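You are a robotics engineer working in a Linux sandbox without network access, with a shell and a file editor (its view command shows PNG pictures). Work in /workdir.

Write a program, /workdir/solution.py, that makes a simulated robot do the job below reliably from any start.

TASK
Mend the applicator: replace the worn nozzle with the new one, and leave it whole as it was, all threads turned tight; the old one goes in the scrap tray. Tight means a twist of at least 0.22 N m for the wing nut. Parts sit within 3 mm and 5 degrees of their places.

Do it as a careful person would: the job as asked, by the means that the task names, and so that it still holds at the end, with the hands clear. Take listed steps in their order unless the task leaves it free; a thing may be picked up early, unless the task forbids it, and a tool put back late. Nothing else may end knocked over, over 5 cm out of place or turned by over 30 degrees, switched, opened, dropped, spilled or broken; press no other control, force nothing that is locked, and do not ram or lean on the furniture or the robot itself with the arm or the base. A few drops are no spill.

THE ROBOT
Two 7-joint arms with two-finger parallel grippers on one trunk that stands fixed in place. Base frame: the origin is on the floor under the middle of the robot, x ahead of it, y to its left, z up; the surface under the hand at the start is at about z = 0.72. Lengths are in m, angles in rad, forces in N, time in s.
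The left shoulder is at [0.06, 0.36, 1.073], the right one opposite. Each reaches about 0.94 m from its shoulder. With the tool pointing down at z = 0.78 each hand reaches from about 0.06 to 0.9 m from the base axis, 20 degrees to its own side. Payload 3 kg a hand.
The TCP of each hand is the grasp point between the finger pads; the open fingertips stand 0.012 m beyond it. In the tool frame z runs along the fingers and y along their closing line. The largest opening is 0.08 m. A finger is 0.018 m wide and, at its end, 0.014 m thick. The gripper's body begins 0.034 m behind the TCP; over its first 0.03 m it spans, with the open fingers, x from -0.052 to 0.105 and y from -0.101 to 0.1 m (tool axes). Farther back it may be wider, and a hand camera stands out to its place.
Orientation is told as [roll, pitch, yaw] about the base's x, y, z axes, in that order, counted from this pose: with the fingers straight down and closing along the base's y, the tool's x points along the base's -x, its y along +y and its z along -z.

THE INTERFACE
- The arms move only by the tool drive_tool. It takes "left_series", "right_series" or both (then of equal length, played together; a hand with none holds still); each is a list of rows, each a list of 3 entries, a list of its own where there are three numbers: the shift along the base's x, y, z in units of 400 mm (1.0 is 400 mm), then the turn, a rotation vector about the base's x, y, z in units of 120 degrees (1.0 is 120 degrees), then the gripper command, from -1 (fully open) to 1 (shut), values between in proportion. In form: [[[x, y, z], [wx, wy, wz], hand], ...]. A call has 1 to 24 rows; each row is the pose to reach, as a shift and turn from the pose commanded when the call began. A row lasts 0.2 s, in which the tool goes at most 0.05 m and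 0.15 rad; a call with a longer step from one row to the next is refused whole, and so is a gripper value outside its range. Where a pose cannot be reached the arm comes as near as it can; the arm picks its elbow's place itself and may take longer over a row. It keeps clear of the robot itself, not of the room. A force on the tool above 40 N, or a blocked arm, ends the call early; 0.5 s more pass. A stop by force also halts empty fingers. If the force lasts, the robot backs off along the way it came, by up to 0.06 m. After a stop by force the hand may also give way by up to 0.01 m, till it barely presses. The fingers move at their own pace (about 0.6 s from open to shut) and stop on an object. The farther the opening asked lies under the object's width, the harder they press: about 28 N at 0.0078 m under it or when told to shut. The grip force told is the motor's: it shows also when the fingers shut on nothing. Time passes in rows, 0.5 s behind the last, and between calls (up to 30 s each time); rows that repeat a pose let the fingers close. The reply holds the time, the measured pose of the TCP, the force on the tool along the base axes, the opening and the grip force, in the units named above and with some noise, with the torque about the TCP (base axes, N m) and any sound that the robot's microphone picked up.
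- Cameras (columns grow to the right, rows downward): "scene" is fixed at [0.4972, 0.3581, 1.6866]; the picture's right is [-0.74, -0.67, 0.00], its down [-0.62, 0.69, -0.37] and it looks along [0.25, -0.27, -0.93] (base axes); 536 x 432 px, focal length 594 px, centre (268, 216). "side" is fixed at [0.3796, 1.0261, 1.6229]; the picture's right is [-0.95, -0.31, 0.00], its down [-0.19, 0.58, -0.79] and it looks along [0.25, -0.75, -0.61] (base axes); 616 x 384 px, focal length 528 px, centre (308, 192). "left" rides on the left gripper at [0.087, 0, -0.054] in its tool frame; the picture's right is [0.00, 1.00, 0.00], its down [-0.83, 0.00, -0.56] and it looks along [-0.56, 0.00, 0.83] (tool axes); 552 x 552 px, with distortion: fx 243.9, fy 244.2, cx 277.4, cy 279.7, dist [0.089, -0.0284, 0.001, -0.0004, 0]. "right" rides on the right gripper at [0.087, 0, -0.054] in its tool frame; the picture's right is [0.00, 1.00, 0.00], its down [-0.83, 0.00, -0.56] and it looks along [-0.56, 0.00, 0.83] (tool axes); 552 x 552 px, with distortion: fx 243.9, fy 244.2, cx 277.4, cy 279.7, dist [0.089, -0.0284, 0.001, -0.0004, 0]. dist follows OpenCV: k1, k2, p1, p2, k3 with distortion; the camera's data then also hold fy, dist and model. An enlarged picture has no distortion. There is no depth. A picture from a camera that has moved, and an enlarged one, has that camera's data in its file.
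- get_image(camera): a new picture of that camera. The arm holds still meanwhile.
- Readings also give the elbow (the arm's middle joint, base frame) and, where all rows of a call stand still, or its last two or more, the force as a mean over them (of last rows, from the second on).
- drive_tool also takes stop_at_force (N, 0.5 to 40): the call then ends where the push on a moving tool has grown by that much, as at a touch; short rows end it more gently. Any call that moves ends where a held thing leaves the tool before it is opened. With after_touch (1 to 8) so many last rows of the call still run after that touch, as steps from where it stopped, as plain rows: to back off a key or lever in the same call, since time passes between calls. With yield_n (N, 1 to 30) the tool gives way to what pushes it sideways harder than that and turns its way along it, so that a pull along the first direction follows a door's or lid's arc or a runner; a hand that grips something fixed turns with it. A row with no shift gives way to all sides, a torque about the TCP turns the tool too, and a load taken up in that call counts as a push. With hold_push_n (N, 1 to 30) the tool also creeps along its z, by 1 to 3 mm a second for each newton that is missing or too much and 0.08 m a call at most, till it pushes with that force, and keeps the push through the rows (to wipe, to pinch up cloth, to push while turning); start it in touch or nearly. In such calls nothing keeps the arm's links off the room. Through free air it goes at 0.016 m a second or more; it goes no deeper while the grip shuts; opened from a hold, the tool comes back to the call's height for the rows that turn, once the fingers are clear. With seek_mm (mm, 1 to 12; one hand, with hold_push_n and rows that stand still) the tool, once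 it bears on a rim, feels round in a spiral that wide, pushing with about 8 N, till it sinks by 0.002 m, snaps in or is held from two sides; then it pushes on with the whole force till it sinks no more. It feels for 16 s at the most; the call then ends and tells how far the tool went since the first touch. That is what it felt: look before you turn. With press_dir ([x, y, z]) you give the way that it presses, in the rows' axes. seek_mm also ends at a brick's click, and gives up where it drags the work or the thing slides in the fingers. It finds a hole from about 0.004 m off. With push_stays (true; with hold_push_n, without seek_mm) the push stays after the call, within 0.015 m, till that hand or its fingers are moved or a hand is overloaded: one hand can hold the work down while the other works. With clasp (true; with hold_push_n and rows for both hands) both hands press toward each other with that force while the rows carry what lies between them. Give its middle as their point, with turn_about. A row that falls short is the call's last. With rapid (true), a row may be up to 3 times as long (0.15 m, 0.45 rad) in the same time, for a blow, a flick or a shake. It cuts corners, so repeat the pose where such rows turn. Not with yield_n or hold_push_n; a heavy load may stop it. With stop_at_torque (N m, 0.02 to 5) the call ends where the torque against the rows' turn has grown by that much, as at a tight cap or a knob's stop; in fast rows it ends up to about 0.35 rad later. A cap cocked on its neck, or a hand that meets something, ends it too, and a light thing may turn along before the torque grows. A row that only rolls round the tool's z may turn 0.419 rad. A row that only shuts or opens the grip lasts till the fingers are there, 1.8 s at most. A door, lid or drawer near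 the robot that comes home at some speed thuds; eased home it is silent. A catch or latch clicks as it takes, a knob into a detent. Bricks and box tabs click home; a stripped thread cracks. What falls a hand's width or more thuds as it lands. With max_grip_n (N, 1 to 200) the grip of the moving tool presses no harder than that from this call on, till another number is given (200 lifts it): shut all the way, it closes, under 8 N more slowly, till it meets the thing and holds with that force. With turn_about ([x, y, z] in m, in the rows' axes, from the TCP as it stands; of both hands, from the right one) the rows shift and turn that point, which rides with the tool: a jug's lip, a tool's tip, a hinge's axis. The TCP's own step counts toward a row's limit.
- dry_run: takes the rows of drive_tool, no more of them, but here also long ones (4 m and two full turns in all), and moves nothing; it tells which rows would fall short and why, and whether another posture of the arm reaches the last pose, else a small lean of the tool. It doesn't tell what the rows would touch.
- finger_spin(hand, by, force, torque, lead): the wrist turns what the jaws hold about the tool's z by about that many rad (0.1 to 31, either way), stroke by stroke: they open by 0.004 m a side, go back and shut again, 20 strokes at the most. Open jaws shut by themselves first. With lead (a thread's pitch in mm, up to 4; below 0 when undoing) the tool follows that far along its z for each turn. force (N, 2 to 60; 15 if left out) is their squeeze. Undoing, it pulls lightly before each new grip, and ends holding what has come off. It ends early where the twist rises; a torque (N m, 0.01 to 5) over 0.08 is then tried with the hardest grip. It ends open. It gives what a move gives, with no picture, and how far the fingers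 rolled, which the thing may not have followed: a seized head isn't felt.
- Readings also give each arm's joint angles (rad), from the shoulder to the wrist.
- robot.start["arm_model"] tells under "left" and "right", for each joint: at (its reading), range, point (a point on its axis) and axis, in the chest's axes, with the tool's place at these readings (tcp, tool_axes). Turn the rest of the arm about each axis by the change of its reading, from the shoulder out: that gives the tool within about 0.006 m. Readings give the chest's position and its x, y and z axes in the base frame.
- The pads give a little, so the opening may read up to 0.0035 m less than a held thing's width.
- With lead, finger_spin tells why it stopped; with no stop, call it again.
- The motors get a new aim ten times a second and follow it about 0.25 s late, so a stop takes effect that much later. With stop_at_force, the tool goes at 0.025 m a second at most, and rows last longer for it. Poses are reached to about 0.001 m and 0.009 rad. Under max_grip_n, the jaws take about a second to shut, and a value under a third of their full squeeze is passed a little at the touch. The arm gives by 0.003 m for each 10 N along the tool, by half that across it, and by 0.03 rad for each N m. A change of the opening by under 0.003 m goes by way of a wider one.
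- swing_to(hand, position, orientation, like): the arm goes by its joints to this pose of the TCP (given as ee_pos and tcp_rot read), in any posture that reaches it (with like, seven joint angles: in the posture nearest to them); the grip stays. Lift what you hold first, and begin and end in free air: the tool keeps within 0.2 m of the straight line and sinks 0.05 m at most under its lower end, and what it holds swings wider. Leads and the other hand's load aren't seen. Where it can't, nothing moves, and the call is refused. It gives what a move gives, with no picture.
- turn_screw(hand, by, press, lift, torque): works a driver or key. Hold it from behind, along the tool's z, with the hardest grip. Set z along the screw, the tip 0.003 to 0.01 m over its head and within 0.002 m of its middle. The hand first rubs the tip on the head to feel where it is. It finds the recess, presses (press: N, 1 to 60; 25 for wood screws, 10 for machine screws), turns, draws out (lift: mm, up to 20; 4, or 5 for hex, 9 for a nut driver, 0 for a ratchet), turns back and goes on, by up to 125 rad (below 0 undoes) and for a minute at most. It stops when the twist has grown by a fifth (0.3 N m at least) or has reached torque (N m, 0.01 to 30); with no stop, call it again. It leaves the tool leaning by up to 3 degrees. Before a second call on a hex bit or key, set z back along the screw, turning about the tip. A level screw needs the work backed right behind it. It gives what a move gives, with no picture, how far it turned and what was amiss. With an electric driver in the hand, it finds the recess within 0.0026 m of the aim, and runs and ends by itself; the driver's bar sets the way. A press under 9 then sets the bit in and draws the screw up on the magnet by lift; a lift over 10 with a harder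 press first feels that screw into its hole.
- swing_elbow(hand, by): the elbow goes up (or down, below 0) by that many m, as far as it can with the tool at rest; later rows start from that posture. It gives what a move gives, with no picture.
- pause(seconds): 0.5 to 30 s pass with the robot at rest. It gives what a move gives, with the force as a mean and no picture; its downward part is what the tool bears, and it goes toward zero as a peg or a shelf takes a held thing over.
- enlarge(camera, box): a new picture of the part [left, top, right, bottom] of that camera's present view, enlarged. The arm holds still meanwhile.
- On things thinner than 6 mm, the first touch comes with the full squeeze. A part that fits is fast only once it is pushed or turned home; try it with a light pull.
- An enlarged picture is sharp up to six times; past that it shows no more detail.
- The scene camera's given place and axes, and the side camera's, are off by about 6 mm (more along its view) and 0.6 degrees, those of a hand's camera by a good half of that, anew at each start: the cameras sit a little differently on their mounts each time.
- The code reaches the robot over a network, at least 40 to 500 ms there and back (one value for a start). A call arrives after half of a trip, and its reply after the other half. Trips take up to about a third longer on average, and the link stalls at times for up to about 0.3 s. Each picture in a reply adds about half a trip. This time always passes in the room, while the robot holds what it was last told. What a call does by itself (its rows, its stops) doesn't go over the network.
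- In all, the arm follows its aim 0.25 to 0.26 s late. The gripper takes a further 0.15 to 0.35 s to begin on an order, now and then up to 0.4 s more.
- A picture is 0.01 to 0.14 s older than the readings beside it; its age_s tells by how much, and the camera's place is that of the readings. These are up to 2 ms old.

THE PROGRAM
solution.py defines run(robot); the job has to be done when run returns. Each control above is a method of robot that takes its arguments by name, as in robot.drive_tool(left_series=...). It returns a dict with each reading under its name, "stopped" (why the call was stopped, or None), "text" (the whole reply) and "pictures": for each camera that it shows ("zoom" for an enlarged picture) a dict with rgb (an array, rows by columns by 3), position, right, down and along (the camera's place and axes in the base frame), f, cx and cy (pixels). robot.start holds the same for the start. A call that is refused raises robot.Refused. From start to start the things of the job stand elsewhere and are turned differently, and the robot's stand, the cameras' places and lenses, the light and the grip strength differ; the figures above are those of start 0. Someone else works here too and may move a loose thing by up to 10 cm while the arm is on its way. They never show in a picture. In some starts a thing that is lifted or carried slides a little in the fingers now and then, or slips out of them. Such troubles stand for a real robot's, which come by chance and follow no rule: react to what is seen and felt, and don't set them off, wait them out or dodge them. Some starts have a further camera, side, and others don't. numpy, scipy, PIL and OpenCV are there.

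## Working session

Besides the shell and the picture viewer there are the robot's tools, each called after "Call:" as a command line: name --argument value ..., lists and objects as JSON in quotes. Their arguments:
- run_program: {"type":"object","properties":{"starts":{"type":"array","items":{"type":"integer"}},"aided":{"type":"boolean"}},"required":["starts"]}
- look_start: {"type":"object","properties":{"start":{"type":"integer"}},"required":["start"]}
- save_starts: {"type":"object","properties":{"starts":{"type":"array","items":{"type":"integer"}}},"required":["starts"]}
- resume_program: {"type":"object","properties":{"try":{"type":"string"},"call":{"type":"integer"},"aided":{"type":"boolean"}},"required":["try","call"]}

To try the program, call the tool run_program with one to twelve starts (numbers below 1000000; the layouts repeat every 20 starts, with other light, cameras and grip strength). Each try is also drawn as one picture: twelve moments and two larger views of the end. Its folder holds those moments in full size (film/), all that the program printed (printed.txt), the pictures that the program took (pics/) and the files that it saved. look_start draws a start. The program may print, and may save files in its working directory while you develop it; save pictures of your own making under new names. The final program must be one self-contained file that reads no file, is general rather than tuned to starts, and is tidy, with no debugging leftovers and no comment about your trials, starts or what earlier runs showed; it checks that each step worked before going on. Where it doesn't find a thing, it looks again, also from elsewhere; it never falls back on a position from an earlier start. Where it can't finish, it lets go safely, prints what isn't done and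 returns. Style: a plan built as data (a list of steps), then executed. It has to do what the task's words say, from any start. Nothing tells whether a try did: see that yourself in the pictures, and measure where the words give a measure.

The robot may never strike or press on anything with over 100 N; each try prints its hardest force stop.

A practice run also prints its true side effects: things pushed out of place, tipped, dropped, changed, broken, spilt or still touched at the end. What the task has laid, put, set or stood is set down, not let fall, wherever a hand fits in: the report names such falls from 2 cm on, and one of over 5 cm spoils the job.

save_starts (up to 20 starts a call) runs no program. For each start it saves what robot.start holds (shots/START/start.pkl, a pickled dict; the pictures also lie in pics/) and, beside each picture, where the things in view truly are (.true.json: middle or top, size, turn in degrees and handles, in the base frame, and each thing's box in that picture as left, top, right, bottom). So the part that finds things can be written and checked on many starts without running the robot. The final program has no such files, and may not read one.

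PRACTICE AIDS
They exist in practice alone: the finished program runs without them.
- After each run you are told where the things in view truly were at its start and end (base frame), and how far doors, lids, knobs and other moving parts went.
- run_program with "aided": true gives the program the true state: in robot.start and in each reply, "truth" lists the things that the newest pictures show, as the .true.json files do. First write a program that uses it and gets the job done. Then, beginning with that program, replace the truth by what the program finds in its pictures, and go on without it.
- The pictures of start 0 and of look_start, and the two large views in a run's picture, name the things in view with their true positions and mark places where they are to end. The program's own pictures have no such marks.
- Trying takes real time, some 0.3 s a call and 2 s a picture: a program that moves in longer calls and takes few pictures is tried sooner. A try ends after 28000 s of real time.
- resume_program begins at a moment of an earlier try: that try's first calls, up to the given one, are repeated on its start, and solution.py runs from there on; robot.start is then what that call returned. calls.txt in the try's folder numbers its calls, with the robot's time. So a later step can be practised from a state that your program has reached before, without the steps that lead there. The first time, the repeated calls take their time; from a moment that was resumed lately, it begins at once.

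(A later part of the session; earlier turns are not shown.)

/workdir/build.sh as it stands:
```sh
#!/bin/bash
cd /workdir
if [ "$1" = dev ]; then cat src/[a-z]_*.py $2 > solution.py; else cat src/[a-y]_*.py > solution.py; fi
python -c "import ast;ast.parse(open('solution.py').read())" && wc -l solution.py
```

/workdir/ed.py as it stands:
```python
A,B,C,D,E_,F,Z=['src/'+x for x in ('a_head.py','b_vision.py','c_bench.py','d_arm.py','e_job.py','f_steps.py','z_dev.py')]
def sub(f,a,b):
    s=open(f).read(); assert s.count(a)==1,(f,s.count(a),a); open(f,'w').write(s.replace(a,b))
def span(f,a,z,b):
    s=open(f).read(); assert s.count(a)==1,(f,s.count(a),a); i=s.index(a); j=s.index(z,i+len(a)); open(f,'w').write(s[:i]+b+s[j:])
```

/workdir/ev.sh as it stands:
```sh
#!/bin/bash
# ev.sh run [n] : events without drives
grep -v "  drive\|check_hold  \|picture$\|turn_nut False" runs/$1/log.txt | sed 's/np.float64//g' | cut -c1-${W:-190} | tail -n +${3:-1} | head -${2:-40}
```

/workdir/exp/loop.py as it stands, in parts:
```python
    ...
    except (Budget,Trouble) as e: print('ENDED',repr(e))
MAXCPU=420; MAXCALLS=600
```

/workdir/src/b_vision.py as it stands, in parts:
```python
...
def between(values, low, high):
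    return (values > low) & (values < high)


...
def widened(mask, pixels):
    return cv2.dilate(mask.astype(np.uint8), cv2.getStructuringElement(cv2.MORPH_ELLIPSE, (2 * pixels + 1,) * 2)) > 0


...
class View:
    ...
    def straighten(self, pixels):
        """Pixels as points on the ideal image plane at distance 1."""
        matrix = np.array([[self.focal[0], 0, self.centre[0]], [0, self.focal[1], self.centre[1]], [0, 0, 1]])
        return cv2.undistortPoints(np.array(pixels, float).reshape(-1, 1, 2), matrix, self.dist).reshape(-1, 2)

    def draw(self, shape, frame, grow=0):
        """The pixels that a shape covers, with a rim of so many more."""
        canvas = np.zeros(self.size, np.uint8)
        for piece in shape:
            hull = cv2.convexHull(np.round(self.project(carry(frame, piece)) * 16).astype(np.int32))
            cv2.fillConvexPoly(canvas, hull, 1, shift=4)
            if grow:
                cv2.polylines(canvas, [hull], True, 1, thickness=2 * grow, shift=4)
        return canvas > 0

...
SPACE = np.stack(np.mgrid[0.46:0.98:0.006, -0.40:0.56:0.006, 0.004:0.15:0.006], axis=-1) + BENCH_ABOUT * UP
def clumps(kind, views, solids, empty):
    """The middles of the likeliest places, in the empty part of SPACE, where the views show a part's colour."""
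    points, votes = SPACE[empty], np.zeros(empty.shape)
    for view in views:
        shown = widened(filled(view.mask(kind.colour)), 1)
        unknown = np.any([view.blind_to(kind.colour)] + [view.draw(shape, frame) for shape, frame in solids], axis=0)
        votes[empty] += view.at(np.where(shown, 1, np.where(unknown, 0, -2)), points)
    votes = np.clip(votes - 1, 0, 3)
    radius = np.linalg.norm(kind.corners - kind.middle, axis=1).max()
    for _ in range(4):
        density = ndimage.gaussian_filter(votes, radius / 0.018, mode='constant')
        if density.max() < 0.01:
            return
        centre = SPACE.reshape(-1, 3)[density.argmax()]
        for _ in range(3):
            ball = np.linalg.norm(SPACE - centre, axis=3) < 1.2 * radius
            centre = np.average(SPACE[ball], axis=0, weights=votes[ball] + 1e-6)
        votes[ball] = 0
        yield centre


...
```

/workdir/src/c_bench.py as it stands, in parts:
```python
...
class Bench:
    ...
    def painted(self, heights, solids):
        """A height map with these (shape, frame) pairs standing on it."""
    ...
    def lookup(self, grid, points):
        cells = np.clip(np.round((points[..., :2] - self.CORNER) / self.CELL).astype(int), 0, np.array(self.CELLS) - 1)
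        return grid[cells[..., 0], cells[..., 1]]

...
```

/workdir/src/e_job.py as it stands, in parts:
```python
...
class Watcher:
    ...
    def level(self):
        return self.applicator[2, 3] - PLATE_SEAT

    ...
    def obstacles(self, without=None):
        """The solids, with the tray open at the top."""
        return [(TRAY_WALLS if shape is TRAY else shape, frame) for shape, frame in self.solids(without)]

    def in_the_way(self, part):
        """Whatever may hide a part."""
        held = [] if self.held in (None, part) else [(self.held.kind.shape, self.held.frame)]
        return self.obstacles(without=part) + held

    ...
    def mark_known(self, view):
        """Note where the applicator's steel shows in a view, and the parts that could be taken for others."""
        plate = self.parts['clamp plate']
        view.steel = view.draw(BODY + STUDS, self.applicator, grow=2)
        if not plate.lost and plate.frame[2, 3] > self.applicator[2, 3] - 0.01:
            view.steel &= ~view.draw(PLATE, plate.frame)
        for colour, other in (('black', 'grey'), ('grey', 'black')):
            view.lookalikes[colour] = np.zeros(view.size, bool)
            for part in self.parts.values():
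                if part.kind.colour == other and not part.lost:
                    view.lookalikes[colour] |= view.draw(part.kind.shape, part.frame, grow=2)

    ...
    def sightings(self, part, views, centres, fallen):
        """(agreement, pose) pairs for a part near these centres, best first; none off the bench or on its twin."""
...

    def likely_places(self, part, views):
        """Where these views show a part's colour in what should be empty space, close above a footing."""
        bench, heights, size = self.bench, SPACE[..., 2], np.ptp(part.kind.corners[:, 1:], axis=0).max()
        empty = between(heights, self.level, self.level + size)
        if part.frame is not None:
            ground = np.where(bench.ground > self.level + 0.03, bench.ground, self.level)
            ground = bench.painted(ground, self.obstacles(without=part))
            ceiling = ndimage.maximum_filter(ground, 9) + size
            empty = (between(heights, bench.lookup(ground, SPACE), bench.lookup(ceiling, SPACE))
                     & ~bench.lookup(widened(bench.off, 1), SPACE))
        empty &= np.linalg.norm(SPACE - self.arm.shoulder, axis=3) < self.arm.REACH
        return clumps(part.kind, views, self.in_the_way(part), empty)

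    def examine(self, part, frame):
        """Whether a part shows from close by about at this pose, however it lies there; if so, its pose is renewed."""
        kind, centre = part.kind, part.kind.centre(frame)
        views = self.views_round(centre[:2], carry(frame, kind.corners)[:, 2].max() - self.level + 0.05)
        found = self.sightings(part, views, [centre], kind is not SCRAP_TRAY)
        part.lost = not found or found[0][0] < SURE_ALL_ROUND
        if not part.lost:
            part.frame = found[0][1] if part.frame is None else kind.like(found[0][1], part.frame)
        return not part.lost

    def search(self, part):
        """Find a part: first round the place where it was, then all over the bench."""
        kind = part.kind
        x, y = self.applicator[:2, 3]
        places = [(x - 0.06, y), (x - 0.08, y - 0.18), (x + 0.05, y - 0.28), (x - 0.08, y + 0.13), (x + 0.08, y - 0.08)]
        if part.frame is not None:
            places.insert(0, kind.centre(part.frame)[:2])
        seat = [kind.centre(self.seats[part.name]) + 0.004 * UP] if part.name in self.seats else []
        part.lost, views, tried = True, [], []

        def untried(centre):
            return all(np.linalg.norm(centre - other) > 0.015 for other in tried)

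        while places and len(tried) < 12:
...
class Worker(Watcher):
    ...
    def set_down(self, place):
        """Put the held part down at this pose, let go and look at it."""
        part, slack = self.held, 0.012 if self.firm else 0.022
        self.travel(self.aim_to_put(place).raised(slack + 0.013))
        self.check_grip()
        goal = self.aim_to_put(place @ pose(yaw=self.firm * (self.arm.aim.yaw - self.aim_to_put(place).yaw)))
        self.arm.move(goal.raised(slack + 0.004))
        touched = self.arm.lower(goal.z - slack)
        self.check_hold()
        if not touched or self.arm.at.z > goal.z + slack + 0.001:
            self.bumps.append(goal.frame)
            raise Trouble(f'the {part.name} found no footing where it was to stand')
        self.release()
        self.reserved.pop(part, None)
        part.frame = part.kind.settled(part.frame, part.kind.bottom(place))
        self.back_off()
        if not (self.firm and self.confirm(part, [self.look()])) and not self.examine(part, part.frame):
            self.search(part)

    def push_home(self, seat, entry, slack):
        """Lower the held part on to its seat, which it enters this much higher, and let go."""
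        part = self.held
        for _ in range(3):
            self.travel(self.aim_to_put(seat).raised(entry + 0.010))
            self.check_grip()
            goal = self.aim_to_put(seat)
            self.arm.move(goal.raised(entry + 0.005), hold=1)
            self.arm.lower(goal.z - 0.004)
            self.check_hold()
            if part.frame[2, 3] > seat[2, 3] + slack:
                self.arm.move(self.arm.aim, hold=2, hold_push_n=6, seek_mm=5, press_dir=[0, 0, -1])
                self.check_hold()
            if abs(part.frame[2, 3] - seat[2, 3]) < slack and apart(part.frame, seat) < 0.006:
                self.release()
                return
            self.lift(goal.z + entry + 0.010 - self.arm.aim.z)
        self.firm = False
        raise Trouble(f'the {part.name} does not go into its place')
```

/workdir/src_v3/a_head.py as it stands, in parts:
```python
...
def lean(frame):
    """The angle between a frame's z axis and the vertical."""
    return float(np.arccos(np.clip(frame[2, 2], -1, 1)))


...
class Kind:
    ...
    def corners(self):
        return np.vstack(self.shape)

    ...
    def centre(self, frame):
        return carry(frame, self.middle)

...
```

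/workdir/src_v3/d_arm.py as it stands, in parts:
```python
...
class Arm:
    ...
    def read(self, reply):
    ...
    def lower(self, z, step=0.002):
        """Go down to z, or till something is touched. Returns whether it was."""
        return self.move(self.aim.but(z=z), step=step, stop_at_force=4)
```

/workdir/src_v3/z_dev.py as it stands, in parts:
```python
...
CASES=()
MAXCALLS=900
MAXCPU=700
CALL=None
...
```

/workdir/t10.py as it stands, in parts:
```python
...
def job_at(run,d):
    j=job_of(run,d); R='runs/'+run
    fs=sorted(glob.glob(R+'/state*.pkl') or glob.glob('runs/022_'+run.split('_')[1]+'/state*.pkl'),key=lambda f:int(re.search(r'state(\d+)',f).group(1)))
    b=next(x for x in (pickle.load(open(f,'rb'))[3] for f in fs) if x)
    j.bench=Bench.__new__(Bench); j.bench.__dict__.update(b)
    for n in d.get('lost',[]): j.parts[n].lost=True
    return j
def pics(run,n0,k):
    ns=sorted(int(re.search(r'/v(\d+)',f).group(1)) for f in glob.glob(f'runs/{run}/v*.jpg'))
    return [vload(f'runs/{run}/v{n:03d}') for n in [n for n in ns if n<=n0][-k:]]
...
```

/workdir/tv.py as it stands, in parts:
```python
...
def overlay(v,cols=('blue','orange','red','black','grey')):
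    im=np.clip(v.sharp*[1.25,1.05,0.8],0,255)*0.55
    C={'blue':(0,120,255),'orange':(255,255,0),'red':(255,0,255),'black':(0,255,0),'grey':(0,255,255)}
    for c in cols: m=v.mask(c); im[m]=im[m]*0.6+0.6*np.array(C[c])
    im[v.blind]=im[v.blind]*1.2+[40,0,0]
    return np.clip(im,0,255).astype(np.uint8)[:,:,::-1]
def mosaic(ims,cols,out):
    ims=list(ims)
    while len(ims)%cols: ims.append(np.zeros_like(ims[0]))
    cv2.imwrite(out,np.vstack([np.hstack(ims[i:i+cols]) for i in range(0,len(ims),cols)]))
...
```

```bash
cd /workdir && cat t10.py tv.py | cut -c1-220; W=150 ./ev.sh 033_start35 400 | grep -n "INJECT\|examine\|=====" | head -20; W=150 ./ev.sh 033_start36 400 | grep -n "INJECT\|examine\|=====" | tail -12; grep -A2 -B3 INJECT runs/033_start37/log.txt | cut -c1-170;  grep -A1 INJECT runs/033_start3[56]/log.txt | cut -c1-170
```

```text
# offline search: run first-picture-number part
exec(open('t9.py').read().split("if __name__")[0])
def job_at(run,d):
    j=job_of(run,d); R='runs/'+run
    fs=sorted(glob.glob(R+'/state*.pkl') or glob.glob('runs/022_'+run.split('_')[1]+'/state*.pkl'),key=lambda f:int(re.search(r'state(\d+)',f).group(1)))
    b=next(x for x in (pickle.load(open(f,'rb'))[3] for f in fs) if x)
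    j.bench=Bench.__new__(Bench); j.bench.__dict__.update(b)
    for n in d.get('lost',[]): j.parts[n].lost=True
    return j
def pics(run,n0,k):
    ns=sorted(int(re.search(r'/v(\d+)',f).group(1)) for f in glob.glob(f'runs/{run}/v*.jpg'))
    return [vload(f'runs/{run}/v{n:03d}') for n in [n for n in ns if n<=n0][-k:]]
def tryit(run,n0,name,k=4):
    VD=pics(run,n0,k); views=[v for v,_ in VD]; d=VD[-1][1]; j=job_at(run,d); p=j.parts[name]
    p.lost=True
    for v in views: j.mark_known(v)
    print(run,n0,name,'truth',[(t['centre'],t['tilt']) for t in d['truth'] if t['name']==('wing nut' if 'nut' in name else name)])
    for c in list(j.likely_places(p,views))[:1]:
        t0=time.time(); f=j.sightings(p,views,[c],True)
        print('   ',np.round(c,3),f'{time.time()-t0:.1f}s',[(round(float(s),2),np.round(p.kind.centre(fr),3).tolist(),round(np.degrees(lean(fr)))) for s,fr in f[:4]],flush=True)
if __name__=='__main__':
    a=sys.argv[1:]
    for i in range(0,len(a),3): tryit(a[i],int(a[i+1]),a[i+2])
import pickle,glob,sys,time,re
exec(''.join(open(f).read() for f in sorted(glob.glob('src/[a-y]_*.py'))))
def told_mount(s):
    d=pickle.load(open(f'shots/{s}/start.pkl','rb')); r=d['left_tcp_rot']
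    return inv(pose(d['left_ee_pos'],r[2],r[1],r[0]))@camera_frame(d['pictures']['left'])
def load(f,corr=np.eye(4)):
    p,l,t=pickle.load(open(f,'rb')); s=int(re.search(r'start(\d+)',f).group(1))
    return View(p,told_mount(s),corr,l['left_grip_width']),t
def overlay(v,cols=('blue','orange','red','black','grey')):
    im=np.clip(v.sharp*[1.25,1.05,0.8],0,255)*0.55
    C={'blue':(0,120,255),'orange':(255,255,0),'red':(255,0,255),'black':(0,255,0),'grey':(0,255,255)}
    for c in cols: m=v.mask(c); im[m]=im[m]*0.6+0.6*np.array(C[c])
    im[v.blind]=im[v.blind]*1.2+[40,0,0]
    return np.clip(im,0,255).astype(np.uint8)[:,:,::-1]
def mosaic(ims,cols,out):
    ims=list(ims)
    while len(ims)%cols: ims.append(np.zeros_like(ims[0]))
    cv2.imwrite(out,np.vstack([np.hstack(ims[i:i+cols]) for i in range(0,len(ims),cols)]))
def mapim(h,level=0.72,k=2):
    g=np.clip((h-level)/0.15,0,1); im=cv2.applyColorMap((g*255).astype(np.uint8),cv2.COLORMAP_TURBO); im[g==0]=(90,120,150)
    return cv2.resize(im,None,fx=k,fy=k,interpolation=cv2.INTER_NEAREST)
def vload(f):
    d=pickle.load(open(f+'.pkl','rb')); p=dict(d['pic']); p['rgb']=cv2.imread(f+'.jpg')[:,:,::-1].copy()
    v=View(p,d['mount'],d['corr'],d['opening'],wood_of(f.rsplit('/',1)[0]))
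    if d['app'] is not None: set_steel(v,d['app'],d['parts']['clamp plate'])
    return v,d
_W={}
def wood_of(run):
    if run not in _W:
        src=run
        if not glob.glob(run+'/v003.jpg'): src=[r for r in sorted(glob.glob('runs/*_'+run.split('_')[-1])) if glob.glob(r+'/v003.jpg')][-1]
        _W[run]=bench_colour({'rgb':cv2.imread(src+'/v003.jpg')[:,:,::-1]})
    return _W[run]
def set_steel(v,app,plate):
    v.steel=v.draw(BODY+STUDS,app,grow=2)&~(v.draw(PLATE,plate)&(plate[2,3]>app[2,3]-0.01))
def rawim(f): return cv2.imread(f+'.jpg')
def outline(v,im,shape,frame,col):
    cv2.drawContours(im,borders(v.draw(shape,frame)),-1,col,1); return im
def crop(im,box_,k=3):
    l,t,r,b=box_; return cv2.resize(np.ascontiguousarray(im[t:b,l:r]),None,fx=k,fy=k,interpolation=cv2.INTER_NEAREST)
class FakeRobot:
    Refused=Exception
    def __init__(s,start): s.start=pickle.load(open(f'shots/{start%20}/start.pkl','rb'))
def jload(f):
    words,st,parts,bench,held,aim=pickle.load(open(f,'rb'))
    j=Job(FakeRobot(int(re.search(r'start(\d+)',f).group(1)))); st.pop('reserved',None); j.__dict__.update(st)
    for n,fr in parts.items(): j.parts[n].frame=fr
    j.bench=Bench.__new__(Bench); j.bench.__dict__.update(bench); j.held=held and j.parts[held]; j.arm.aim=j.arm.at=Aim(*aim)
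    return j
1:[0 0s] ===== move the right arm out of the way
2:[1 4s] ===== survey the bench
8:[26 41s] ===== find room for the parts
11:[72 179s] ===== aside
14:[73 181s] INJECT DROP left nut 0 14
21:[92 245s] examine True left nut at [0.7346 0.2057 0.8208] yaw 63.8 lean 0.0 | err [-0.4 -0.3  0.8] true yaw 63.0 tilt 0   
29:[109 283s] ===== back
33:[117 294s] INJECT DROP left nut 10 14
40:[137 363s] examine False left nut at [0.6508 0.1433 0.8121] yaw -8.6 lean 0.1 | err [-84.2  49.3  -0.9] true yaw -90.0 tilt 0   
42:[146 392s] examine False left nut at [0.6508 0.1433 0.8121] yaw -8.6 lean 0.1 | err [-84.2  49.3  -0.9] true yaw -90.0 tilt 0   
47:[163 467s] examine False left nut at [0.6508 0.1433 0.8121] yaw -8.6 lean 0.1 | err [-84.2  49.3  -0.9] true yaw -90.0 tilt 0   
49:[172 494s] examine False left nut at [0.6508 0.1433 0.8121] yaw -8.6 lean 0.1 | err [-84.2  49.3  -0.9] true yaw -90.0 tilt 0   
55:[189 570s] examine False left nut at [0.6508 0.1433 0.8121] yaw -8.6 lean 0.1 | err [-84.2  49.3  -0.9] true yaw -90.0 tilt 0   
34:[131 320s] ===== back
38:[139 332s] INJECT DROP left nut 12 17
41:[158 382s] examine True left nut at [0.6801 0.1642 0.7291] yaw 12.5 lean 90.0 | err [ 1.1  0.2 -2.9] true yaw 102.0 tilt 109   
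47:[177 453s] examine True left nut at [0.6803 0.1636 0.7291] yaw 11.0 lean 90.0 | err [ 1.3 -0.4 -2.9] true yaw 102.0 tilt 109   
54:[198 526s] examine True left nut at [0.6052 0.2124 0.7328] yaw 150.9 lean 0.0 | err [ 0.2 -0.6 -0.1] true yaw -29.0 tilt 0   
58:[208 556s] ===== aside
61:[208 556s] INJECT DROP left nut 2 3
68:[227 621s] examine False left nut at [0.7347 0.2558 0.8546] yaw -91.6 lean 0.3 | err [ -0.3 111.8  41.6] true yaw -90.0 tilt 0   
70:[236 649s] examine False left nut at [0.7347 0.2558 0.8546] yaw -91.6 lean 0.3 | err [ -0.3 111.8  41.6] true yaw -90.0 tilt 0   
77:[253 722s] examine False left nut at [0.7347 0.2558 0.8546] yaw -91.6 lean 0.3 | err [ -0.3 111.8  41.6] true yaw -90.0 tilt 0   
79:[262 750s] examine False left nut at [0.7347 0.2558 0.8546] yaw -91.6 lean 0.3 | err [ -0.3 111.8  41.6] true yaw -90.0 tilt 0   
85:[279 823s] examine False left nut at [0.7347 0.2558 0.8546] yaw -91.6 lean 0.3 | err [ -0.3 111.8  41.6] true yaw -90.0 tilt 0   
[72 187s] best_move left nut 0.1s cost 1.7/0.0 w 0.016 [0.735 0.256 0.845] [88.0, 0.0, 0.0] -> [0.63  0.21  0.739] [-0.0, -0.0, 0.0] tilt 0
[73 189s]   drive 2  [0.7351, 0.256, 0.8617] [0.0, 0.002, 1.543] F [0.2, 0.4, 0.2] T -0.01 w 0.0163 [[0.6, 0.7, -0.5, 1.7, 0.4, 0.9, 1.4]]
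[73 189s] check_hold  left nut at [0.7351 0.256  0.8555] yaw 88.4 lean 0.1 | err [ 0.1 -0.   0.5] true yaw 66.0 tilt 0   
[73 189s] INJECT DROP left nut 3 16
[74 192s]   drive 8  [0.6908, 0.2369, 0.8646] [0.0, -0.004, 0.904] F [0.1, -0.1, -0.9] T 0.01 w 0.0001 [[0.6, 0.6, -0.4, 1.8, 0.3, 0.8, 0.9], 'heard: thud, thud']
[75 194s]   drive 1  [0.6908, 0.2369, 0.8646] [0.0, -0.004, 0.904] F [-0.4, 0.1, 0.5] T -0.01 w 0.0338 [[0.6, 0.6, -0.4, 1.8, 0.3, 0.8, 0.9]]
runs/033_start35/log.txt:[73 181s] INJECT DROP left nut 0 14
runs/033_start35/log.txt-[74 184s]   drive 5  [0.7218, 0.1962, 0.8703] [-0.004, -0.002, 1.218] F [0.3, 0.3, 0.7] T -0.01 w 0.0 [[0.6, 0.7, -0.4, 1.7, 0.3, 0.9, 1.3]]
--
runs/033_start35/log.txt:[117 294s] INJECT DROP left nut 10 14
runs/033_start35/log.txt-[118 298s]   drive 15  [0.6508, 0.1433, 0.8188] [0.002, 0.0, -0.15] F [-0.8, -0.3, 0.5] T 0.02 w 0.0002 [[0.5, 0.6, -0.2, 1.9, 0.2, 0.6, 0.1]]
--
runs/033_start36/log.txt:[73 177s] INJECT DROP left nut 6 16
runs/033_start36/log.txt-[74 181s]   drive 11  [0.6731, 0.2291, 0.8419] [-0.002, -0.006, 0.644] F [0.1, 0.0, -0.6] T 0.03 w 0.0 [[0.6, 0.6, -0.4, 1.9, 0.3, 0.7, 0.6]]
--
runs/033_start36/log.txt:[139 332s] INJECT DROP left nut 12 17
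runs/033_start36/log.txt-[140 336s]   drive 17  [0.7258, 0.2512, 0.8641] [0.005, -0.004, 1.42] F [-0.5, 0.6, -0.1] T 0.0 w 0.0001 [[0.9, 0.9, -0.9, 1.7, 0.8, 1.0, 1.1], '
--
runs/033_start36/log.txt:[208 556s] INJECT DROP left nut 2 3
runs/033_start36/log.txt-[209 559s]   drive 5  [0.7347, 0.2558, 0.8596] [-0.005, 0.0, 1.543] F [0.3, -1.4, 0.5] T -0.04 w 0.0 [[0.7, 0.8, -0.7, 1.6, 0.6, 0.9, 1.4], 'hear
```

```bash
cd /workdir && python - <<'E'
exec(open('ed.py').read())
span(E_,"    def likely_places(self, part, views):","    def examine(self",'''    def likely_places(self, part, views):
        """Where these views show a part's colour in what should be empty space: on the bare bench, then on things."""
        bench, heights, size = self.bench, SPACE[..., 2], np.ptp(part.kind.corners[:, 1:], axis=0).max()
        spaces = [between(heights, self.level, self.level + size)]
        if part.frame is not None:
            ground = np.where(bench.ground > self.level + 0.03, bench.ground, self.level)
            ground = bench.painted(ground, self.obstacles(without=part))
            ceiling = ndimage.maximum_filter(ground, 9) + size
            spaces[0] &= bench.lookup(bench.ground < self.level + 0.005, SPACE)
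            spaces.append(between(heights, bench.lookup(ground, SPACE), bench.lookup(ceiling, SPACE))
                          & ~bench.lookup(widened(bench.off, 1), SPACE))
        for empty in spaces:
            near = np.linalg.norm(SPACE - self.arm.shoulder, axis=3) < self.arm.REACH
            yield from clumps(part.kind, views, self.in_the_way(part), empty & near)

''')
E
cat > t13.py <<'E'
exec(open('t10.py').read().split("if __name__")[0])
def places(run,n0,name,k):
    VD=pics(run,n0,k); views=[v for v,_ in VD]; d=VD[-1][1]; j=job_at(run,d); p=j.parts[name]; p.lost=True
    for v in views: j.mark_known(v)
    print(run,n0,k,[np.round(c,3).tolist() for c in j.likely_places(p,views)],flush=True)
    return j,views
j,v=places('033_start35',128,'left nut',4); print('edge',[ (j.bench.CORNER[0]+j.bench.CELL*np.argmin(j.bench.off[:,i])).round(3) for i in range(60,200,10)])
ims=[overlay(x) for x in v]
j,v=places('033_start35',137,'left nut',4);ims+=[overlay(x) for x in v]
mosaic([cv2.resize(i,None,fx=.7,fy=.7) for i in ims],4,'view/a.png')
E
grep -n picture runs/033_start35/log.txt | cut -d'[' -f2 | cut -d' ' -f1 | tr '\n' ' '; echo;  grep -n picture runs/033_start36/log.txt | cut -d'[' -f2 | cut -d' ' -f1 | tr '\n' ' '; python t13.py
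```

```text
3 5 7 9 11 13 15 17 19 24 26 29 78 80 82 84 86 88 90 92 95 104 109 111 115 123 125 127 129 131 133 135 137 140 142 144 146 149 151 153 155 157 159 161 163 166 168 170 172 175 177 179 181 183 185 187 189 192 194 196 198 200 202 204 206 
3 5 7 9 11 13 15 17 19 24 26 29 79 81 83 85 87 89 91 93 95 109 111 113 115 117 121 126 131 133 137 144 146 148 150 152 154 156 158 160 163 165 167 169 171 173 175 177 192 194 196 198 200 204 213 215 217 219 221 223 225 227 230 232 234 236 239 241 243 245 247 249 251 253 256 258 260 262 265 267 269 271 273 275 277 279 282 284 286 288 Traceback (most recent call last):
  File "/workdir/t13.py", line 1, in <module>
    exec(open('t10.py').read().split("if __name__")[0])
    ~~~~^^^^^^^^^^^^^^^^^^^^^^^^^^^^^^^^^^^^^^^^^^^^^^^
  File "<string>", line 2
    exec(open('t9.py').read().split("
                                    ^
SyntaxError: unterminated string literal (detected at line 2)
```

```bash
cd /workdir && sed -i '1s/.*/exec(open("t10.py").read().split("\\nif __name__")[0])/; s/033_start35.,128/033_start35'"'"',129/' t13.py && cat >> t13.py <<'E'
places('033_start35',146,'left nut',4); places('033_start35',155,'left nut',4)
for n in (219,227,236,245,262): places('033_start36',n,'left nut',4)
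E
python t13.py
```

```text
033_start35 129 4 [[0.524, 0.138, 0.733], [0.908, 0.412, 0.732], [0.514, 0.05, 0.733], [0.514, 0.184, 0.733], [0.528, 0.138, 0.733], [0.828, 0.046, 0.786], [0.735, 0.098, 0.83], [0.899, 0.406, 0.736]]
edge [np.float64(0.515), np.float64(0.515), np.float64(0.515), np.float64(0.515), np.float64(0.515), np.float64(0.515), np.float64(0.515), np.float64(0.515), np.float64(0.515), np.float64(0.515), np.float64(0.515), np.float64(0.515), np.float64(0.515), np.float64(0.515)]
033_start35 137 4 [[0.814, 0.15, 0.733], [0.763, 0.128, 0.733], [0.523, 0.044, 0.735], [0.523, -0.028, 0.736], [0.816, 0.149, 0.743], [0.526, 0.055, 0.736], [0.527, -0.028, 0.738], [0.526, 0.014, 0.737]]
033_start35 146 4 [[0.524, 0.136, 0.731], [0.724, 0.125, 0.728], [0.617, 0.276, 0.731], [0.676, 0.27, 0.738], [0.526, 0.137, 0.73], [0.693, 0.281, 0.73], [0.617, 0.276, 0.731], [0.697, 0.137, 0.772]]
033_start35 155 4 [[0.524, 0.138, 0.733], [0.906, 0.412, 0.732], [0.514, 0.068, 0.733], [0.514, 0.184, 0.733], [0.528, 0.138, 0.733], [0.815, 0.155, 0.766], [0.894, 0.403, 0.736], [0.736, 0.098, 0.829]]
033_start36 219 4 [[0.52, 0.255, 0.736], [0.523, 0.32, 0.737], [0.524, 0.482, 0.738], [0.896, 0.458, 0.728], [0.524, 0.255, 0.738], [0.73, 0.41, 0.73], [0.873, 0.039, 0.777], [0.892, 0.452, 0.73]]
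033_start36 227 4 [[0.745, 0.21, 0.732], [0.538, 0.543, 0.737], [0.834, 0.484, 0.736], [0.779, 0.216, 0.734], [0.603, 0.517, 0.781], [0.729, 0.408, 0.729], [0.82, 0.351, 0.785], [0.836, 0.484, 0.743]]
033_start36 236 4 [[0.53, 0.539, 0.736], [0.65, 0.525, 0.733], [0.53, 0.511, 0.736], [0.902, 0.449, 0.735], [0.888, 0.439, 0.733], [0.73, 0.409, 0.732], [0.533, 0.538, 0.738], [0.652, 0.522, 0.735]]
033_start36 245 4 [[0.906, 0.461, 0.732], [0.859, 0.493, 0.734], [0.902, 0.508, 0.726], [0.52, 0.402, 0.737], [0.898, 0.454, 0.736], [0.876, 0.056, 0.78], [0.814, 0.391, 0.779], [0.738, 0.146, 0.821]]
033_start36 262 4 [[0.649, 0.523, 0.731], [0.669, 0.407, 0.735], [0.545, 0.55, 0.738], [0.649, 0.388, 0.724], [0.614, 0.543, 0.79], [0.73, 0.41, 0.731], [0.82, 0.35, 0.788], [0.665, 0.411, 0.731]]
```

```bash
cd /workdir && W=230 ./ev.sh 033_start35 8 34; W=230 ./ev.sh 033_start36 10 62
```

```text
[129 319s] sightings left nut 13.5s [(0.61, [0.527, 0.137, 0.729], 90), (0.61, [0.527, 0.137, 0.729], 90), (0.6, [0.528, 0.141, 0.725], 90), (0.59, [0.527, 0.137, 0.729], 90), (0.59, [0.527, 0.137, 0.729], 90)]
[129 319s] sightings left nut 13.3s [(0.62, [0.837, 0.049, 0.78], 123), (0.61, [0.838, 0.05, 0.78], 90), (0.58, [0.824, 0.045, 0.789], 180), (0.54, [0.819, 0.046, 0.797], 90), (0.53, [0.819, 0.046, 0.795], 139)]
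[129 319s] sightings left nut 11.7s [(0.55, [0.82, 0.355, 0.782], 90), (0.55, [0.819, 0.355, 0.783], 90), (0.55, [0.837, 0.373, 0.733], 0), (0.53, [0.823, 0.357, 0.781], 83), (0.53, [0.822, 0.356, 0.782], 84)]
[129 319s] sightings left nut 13.5s [(0.1, [0.724, 0.104, 0.734], 178), (0.05, [0.728, 0.097, 0.734], 178), (0.03, [0.727, 0.097, 0.733], 0), (0.03, [0.731, 0.09, 0.739], 90)]
[129 319s] sightings left nut 14.2s [(0.14, [0.735, 0.215, 0.826], 90), (0.13, [0.735, 0.211, 0.828], 180), (0.12, [0.736, 0.213, 0.826], 0), (0.12, [0.732, 0.22, 0.739], 90), (0.11, [0.736, 0.213, 0.826], 9)]
[137 363s] sightings left nut 12.7s [(0.49, [0.858, 0.049, 0.765], 90), (0.49, [0.851, 0.049, 0.771], 98), (0.47, [0.855, 0.046, 0.771], 0), (0.47, [0.855, 0.045, 0.77], 43), (0.46, [0.851, 0.044, 0.777], 90)]
[137 363s] examine False left nut at [0.6508 0.1433 0.8121] yaw -8.6 lean 0.1 | err [-84.2  49.3  -0.9] true yaw -90.0 tilt 0   
[146 392s] sightings left nut 12.5s [(0.67, [0.527, 0.136, 0.729], 90), (0.67, [0.527, 0.136, 0.729], 90), (0.67, [0.527, 0.136, 0.729], 90), (0.66, [0.527, 0.136, 0.729], 90), (0.66, [0.527, 0.136, 0.729], 90)]
[219 577s] sightings left nut 12.0s [(0.5, [0.514, 0.247, 0.732], 90), (0.5, [0.52, 0.247, 0.738], 90), (0.5, [0.52, 0.247, 0.738], 90), (0.49, [0.521, 0.252, 0.739], 90), (0.48, [0.519, 0.245, 0.736], 90)]
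[219 577s] sightings left nut 13.2s [(0.52, [0.731, 0.407, 0.72], 0), (0.52, [0.731, 0.407, 0.72], 0), (0.51, [0.73, 0.407, 0.72], 8), (0.5, [0.731, 0.408, 0.735], 172), (0.5, [0.731, 0.407, 0.73], 172)]
[219 577s] sightings left nut 12.2s [(0.57, [0.83, 0.333, 0.782], 90), (0.56, [0.829, 0.335, 0.785], 59), (0.55, [0.829, 0.336, 0.781], 49), (0.55, [0.83, 0.333, 0.781], 90), (0.49, [0.832, 0.358, 0.779], 90)]
[219 577s] sightings left nut 11.1s [(0.48, [0.897, -0.007, 0.739], 90), (0.47, [0.879, 0.005, 0.768], 90), (0.46, [0.905, -0.013, 0.739], 90), (0.45, [0.878, 0.008, 0.766], 88), (0.42, [0.87, 0.034, 0.776], 90)]
[219 577s] sightings left nut 10.6s [(0.07, [0.729, 0.253, 0.733], 0), (0.06, [0.726, 0.263, 0.826], 90), (0.06, [0.721, 0.25, 0.733], 180), (0.05, [0.738, 0.257, 0.827], 90), (0.05, [0.73, 0.263, 0.826], 69)]
[227 621s] sightings left nut 12.3s [(0.59, [0.836, 0.34, 0.793], 74), (0.59, [0.837, 0.34, 0.792], 90), (0.54, [0.83, 0.339, 0.791], 90), (0.54, [0.83, 0.339, 0.791], 90), (0.52, [0.83, 0.339, 0.791], 90)]
[227 621s] examine False left nut at [0.7347 0.2558 0.8546] yaw -91.6 lean 0.3 | err [ -0.3 111.8  41.6] true yaw -90.0 tilt 0   
[236 649s] sightings left nut 11.9s [(0.44, [0.731, 0.405, 0.72], 0), (0.44, [0.731, 0.405, 0.72], 0), (0.44, [0.731, 0.405, 0.72], 0), (0.44, [0.732, 0.405, 0.72], 17), (0.44, [0.732, 0.405, 0.72], 17)]
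[236 649s] examine False left nut at [0.7347 0.2558 0.8546] yaw -91.6 lean 0.3 | err [ -0.3 111.8  41.6] true yaw -90.0 tilt 0   
[245 678s] sightings left nut 13.6s [(0.64, [0.878, 0.055, 0.779], 165), (0.64, [0.878, 0.055, 0.779], 172), (0.64, [0.872, 0.059, 0.782], 90), (0.63, [0.877, 0.057, 0.78], 131), (0.62, [0.876, 0.057, 0.781], 90)]
```

View /workdir/view/a.png

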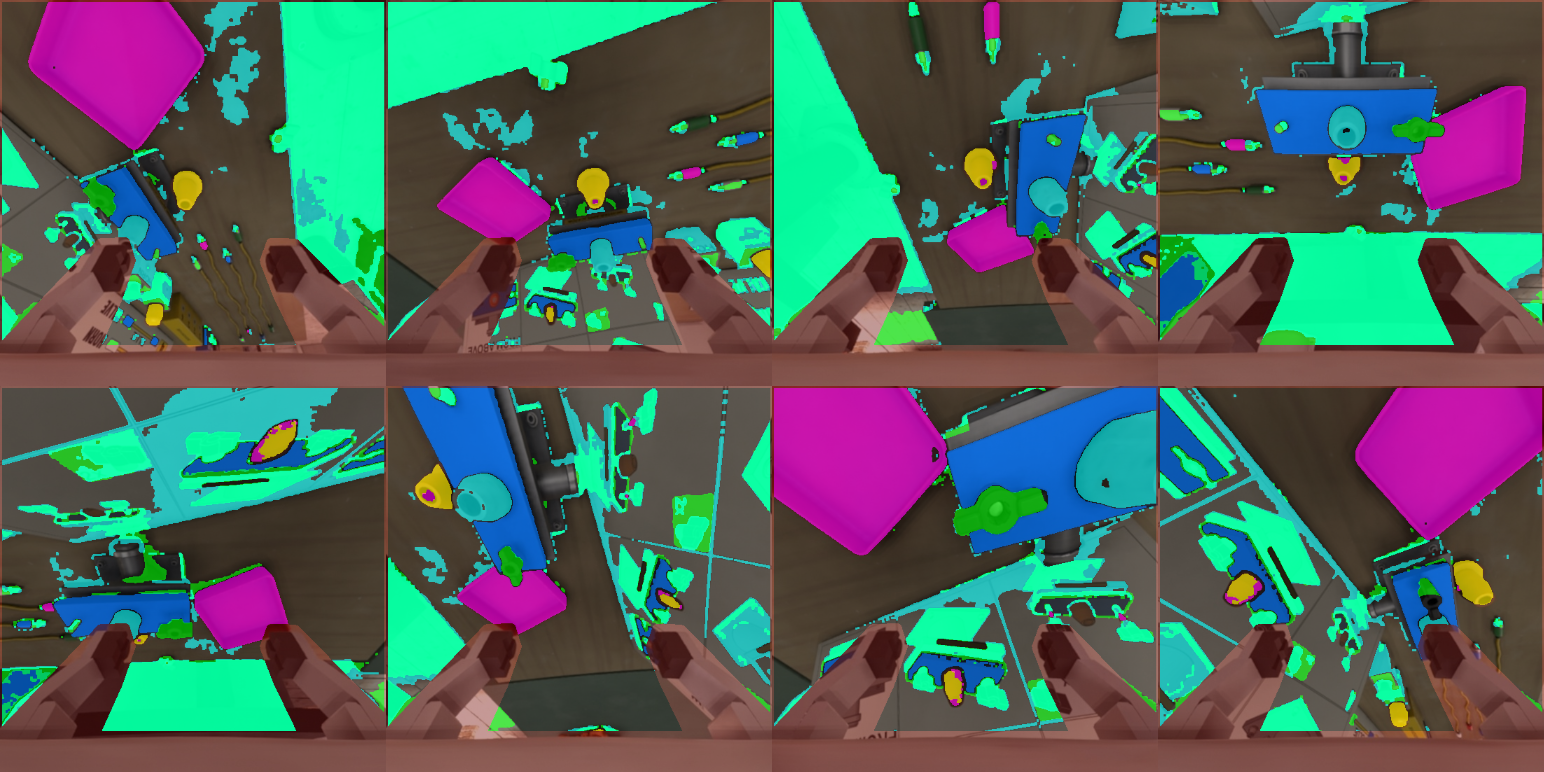

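```bash
cd /workdir && python - <<'E'
exec(open('ed.py').read())
sub(B,'''    def draw(self, shape, frame, grow=0):''','''    def hits(self, level):
        """For each pixel, the point where its ray meets a level."""
        flat = self.straighten(np.moveaxis(np.indices(self.size)[::-1], 0, 2))
        rays = np.column_stack([flat, np.ones(len(flat))]) @ self.camera[:3, :3].T
        lengths = (level - self.camera[2, 3]) / np.minimum(rays[:, 2:], -0.01)
        return (self.camera[:3, 3] + lengths * rays).reshape(*self.size, 3)

    def draw(self, shape, frame, grow=0):''')
sub(E_,'''"""Note where the applicator's steel shows in a view, and the parts that could be taken for others."""
        plate = self.parts['clamp plate']
''','''"""Note where the applicator's steel shows in a view, and what could be taken for a dark part."""
        plate = self.parts['clamp plate']
        floor = self.bench.lookup(self.bench.off, view.hits(self.level)) if self.bench else np.zeros(view.size)
''')
sub(E_,"view.lookalikes[colour] = np.zeros(view.size, bool)","view.lookalikes[colour] = widened(floor, 2)")
sub(E_,"(x - 0.08, y + 0.13), (x + 0.08, y - 0.08)]","(x - 0.08, y + 0.13), (x + 0.08, y - 0.08)]")
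sub(E_,"""        places = [(x - 0.06, y), (x - 0.08, y - 0.18), (x + 0.05, y - 0.28), (x - 0.08, y + 0.13), (x + 0.08, y - 0.08)]
""","""        places = [(x - 0.08, y), (x - 0.1, y - 0.2), (x - 0.1, y + 0.22), (x + 0.08, y - 0.08), (x, y - 0.36)]
""")
sub(B,"    for _ in range(4):\n        density","    for _ in range(3):\n        density")
E
cat > t14.py <<'E'
exec(open("t10.py").read().split("\nif __name__")[0])
def places(run,n0,name,k,top=2):
    VD=pics(run,n0,k); views=[v for v,_ in VD]; d=VD[-1][1]; j=job_at(run,d); p=j.parts[name]; p.lost=True
    t=time.time()
    for v in views: j.mark_known(v)
    t=time.time()-t
    C=list(j.likely_places(p,views)); print(run,n0,k,f'{t:.1f}s',[np.round(c,3).tolist() for c in C],flush=True)
    for c in C[:top]: print('    ',[(round(float(s),2),np.round(p.kind.centre(fr),3).tolist(),round(np.degrees(lean(fr)))) for s,fr in j.sightings(p,views,[c],True)[:2]])
    return j,views
j,v=places('033_start35',129,'left nut',4);ims=[overlay(x) for x in v]
j,v=places('033_start35',146,'left nut',4);ims+=[overlay(x) for x in v]
mosaic([cv2.resize(i,None,fx=.6,fy=.6) for i in ims],4,'view/a.png')
for n in (219,236,262): places('033_start36',n,'left nut',4,1)
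E
python t14.py
```

```text
033_start35 129 4 0.4s [[0.529, 0.138, 0.731], [0.908, 0.412, 0.732], [0.815, 0.151, 0.732], [0.529, 0.138, 0.731], [0.828, 0.046, 0.786], [0.735, 0.098, 0.83]]
     [(0.83, [0.527, 0.137, 0.73], 90), (0.82, [0.527, 0.137, 0.729], 90)]
     [(0.56, [0.832, 0.372, 0.733], 180), (0.52, [0.849, 0.373, 0.769], 90)]
033_start35 146 4 0.4s [[0.526, 0.137, 0.73], [0.724, 0.125, 0.728], [0.617, 0.276, 0.731], [0.527, 0.138, 0.73], [0.693, 0.281, 0.73], [0.617, 0.276, 0.731]]
     [(0.84, [0.527, 0.136, 0.729], 90), (0.82, [0.527, 0.136, 0.729], 90)]
     [(0.25, [0.726, 0.139, 0.728], 109), (0.25, [0.738, 0.14, 0.721], 71)]
033_start36 219 4 0.4s [[0.896, 0.458, 0.728], [0.855, 0.492, 0.731], [0.654, 0.515, 0.732], [0.73, 0.41, 0.73], [0.873, 0.039, 0.777], [0.892, 0.452, 0.73]]
     [(0.39, [0.86, 0.46, 0.739], 90), (0.36, [0.866, 0.452, 0.715], 90)]
033_start36 236 4 0.4s [[0.65, 0.525, 0.733], [0.902, 0.449, 0.735], [0.913, 0.48, 0.727], [0.888, 0.439, 0.733], [0.73, 0.409, 0.732], [0.652, 0.522, 0.735]]
     [(0.55, [0.649, 0.525, 0.732], 172), (0.54, [0.649, 0.525, 0.732], 172)]
033_start36 262 4 0.4s [[0.649, 0.523, 0.731], [0.669, 0.407, 0.735], [0.649, 0.388, 0.724], [0.73, 0.41, 0.731], [0.82, 0.35, 0.788], [0.665, 0.411, 0.731]]
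     [(0.56, [0.648, 0.527, 0.731], 150), (0.55, [0.649, 0.525, 0.733], 180)]
```

```bash
cd /workdir && python - <<'E'
exec(open('ed.py').read())
sub(E_,"touched = self.arm.lower(goal.z - slack)\n","touched = self.arm.lower(goal.z - slack if self.firm else self.level)\n")
E
sed -i 's/^MAXCPU=420; MAXCALLS=600/MAXCPU=800; MAXCALLS=600/' exp/loop.py; sed -i 's/^MAXCALLS=900/MAXCALLS=1300/; s/^MAXCPU=700/MAXCPU=1500/' src/z_dev.py; ./build.sh dev
```

```text
1941 solution.py
```

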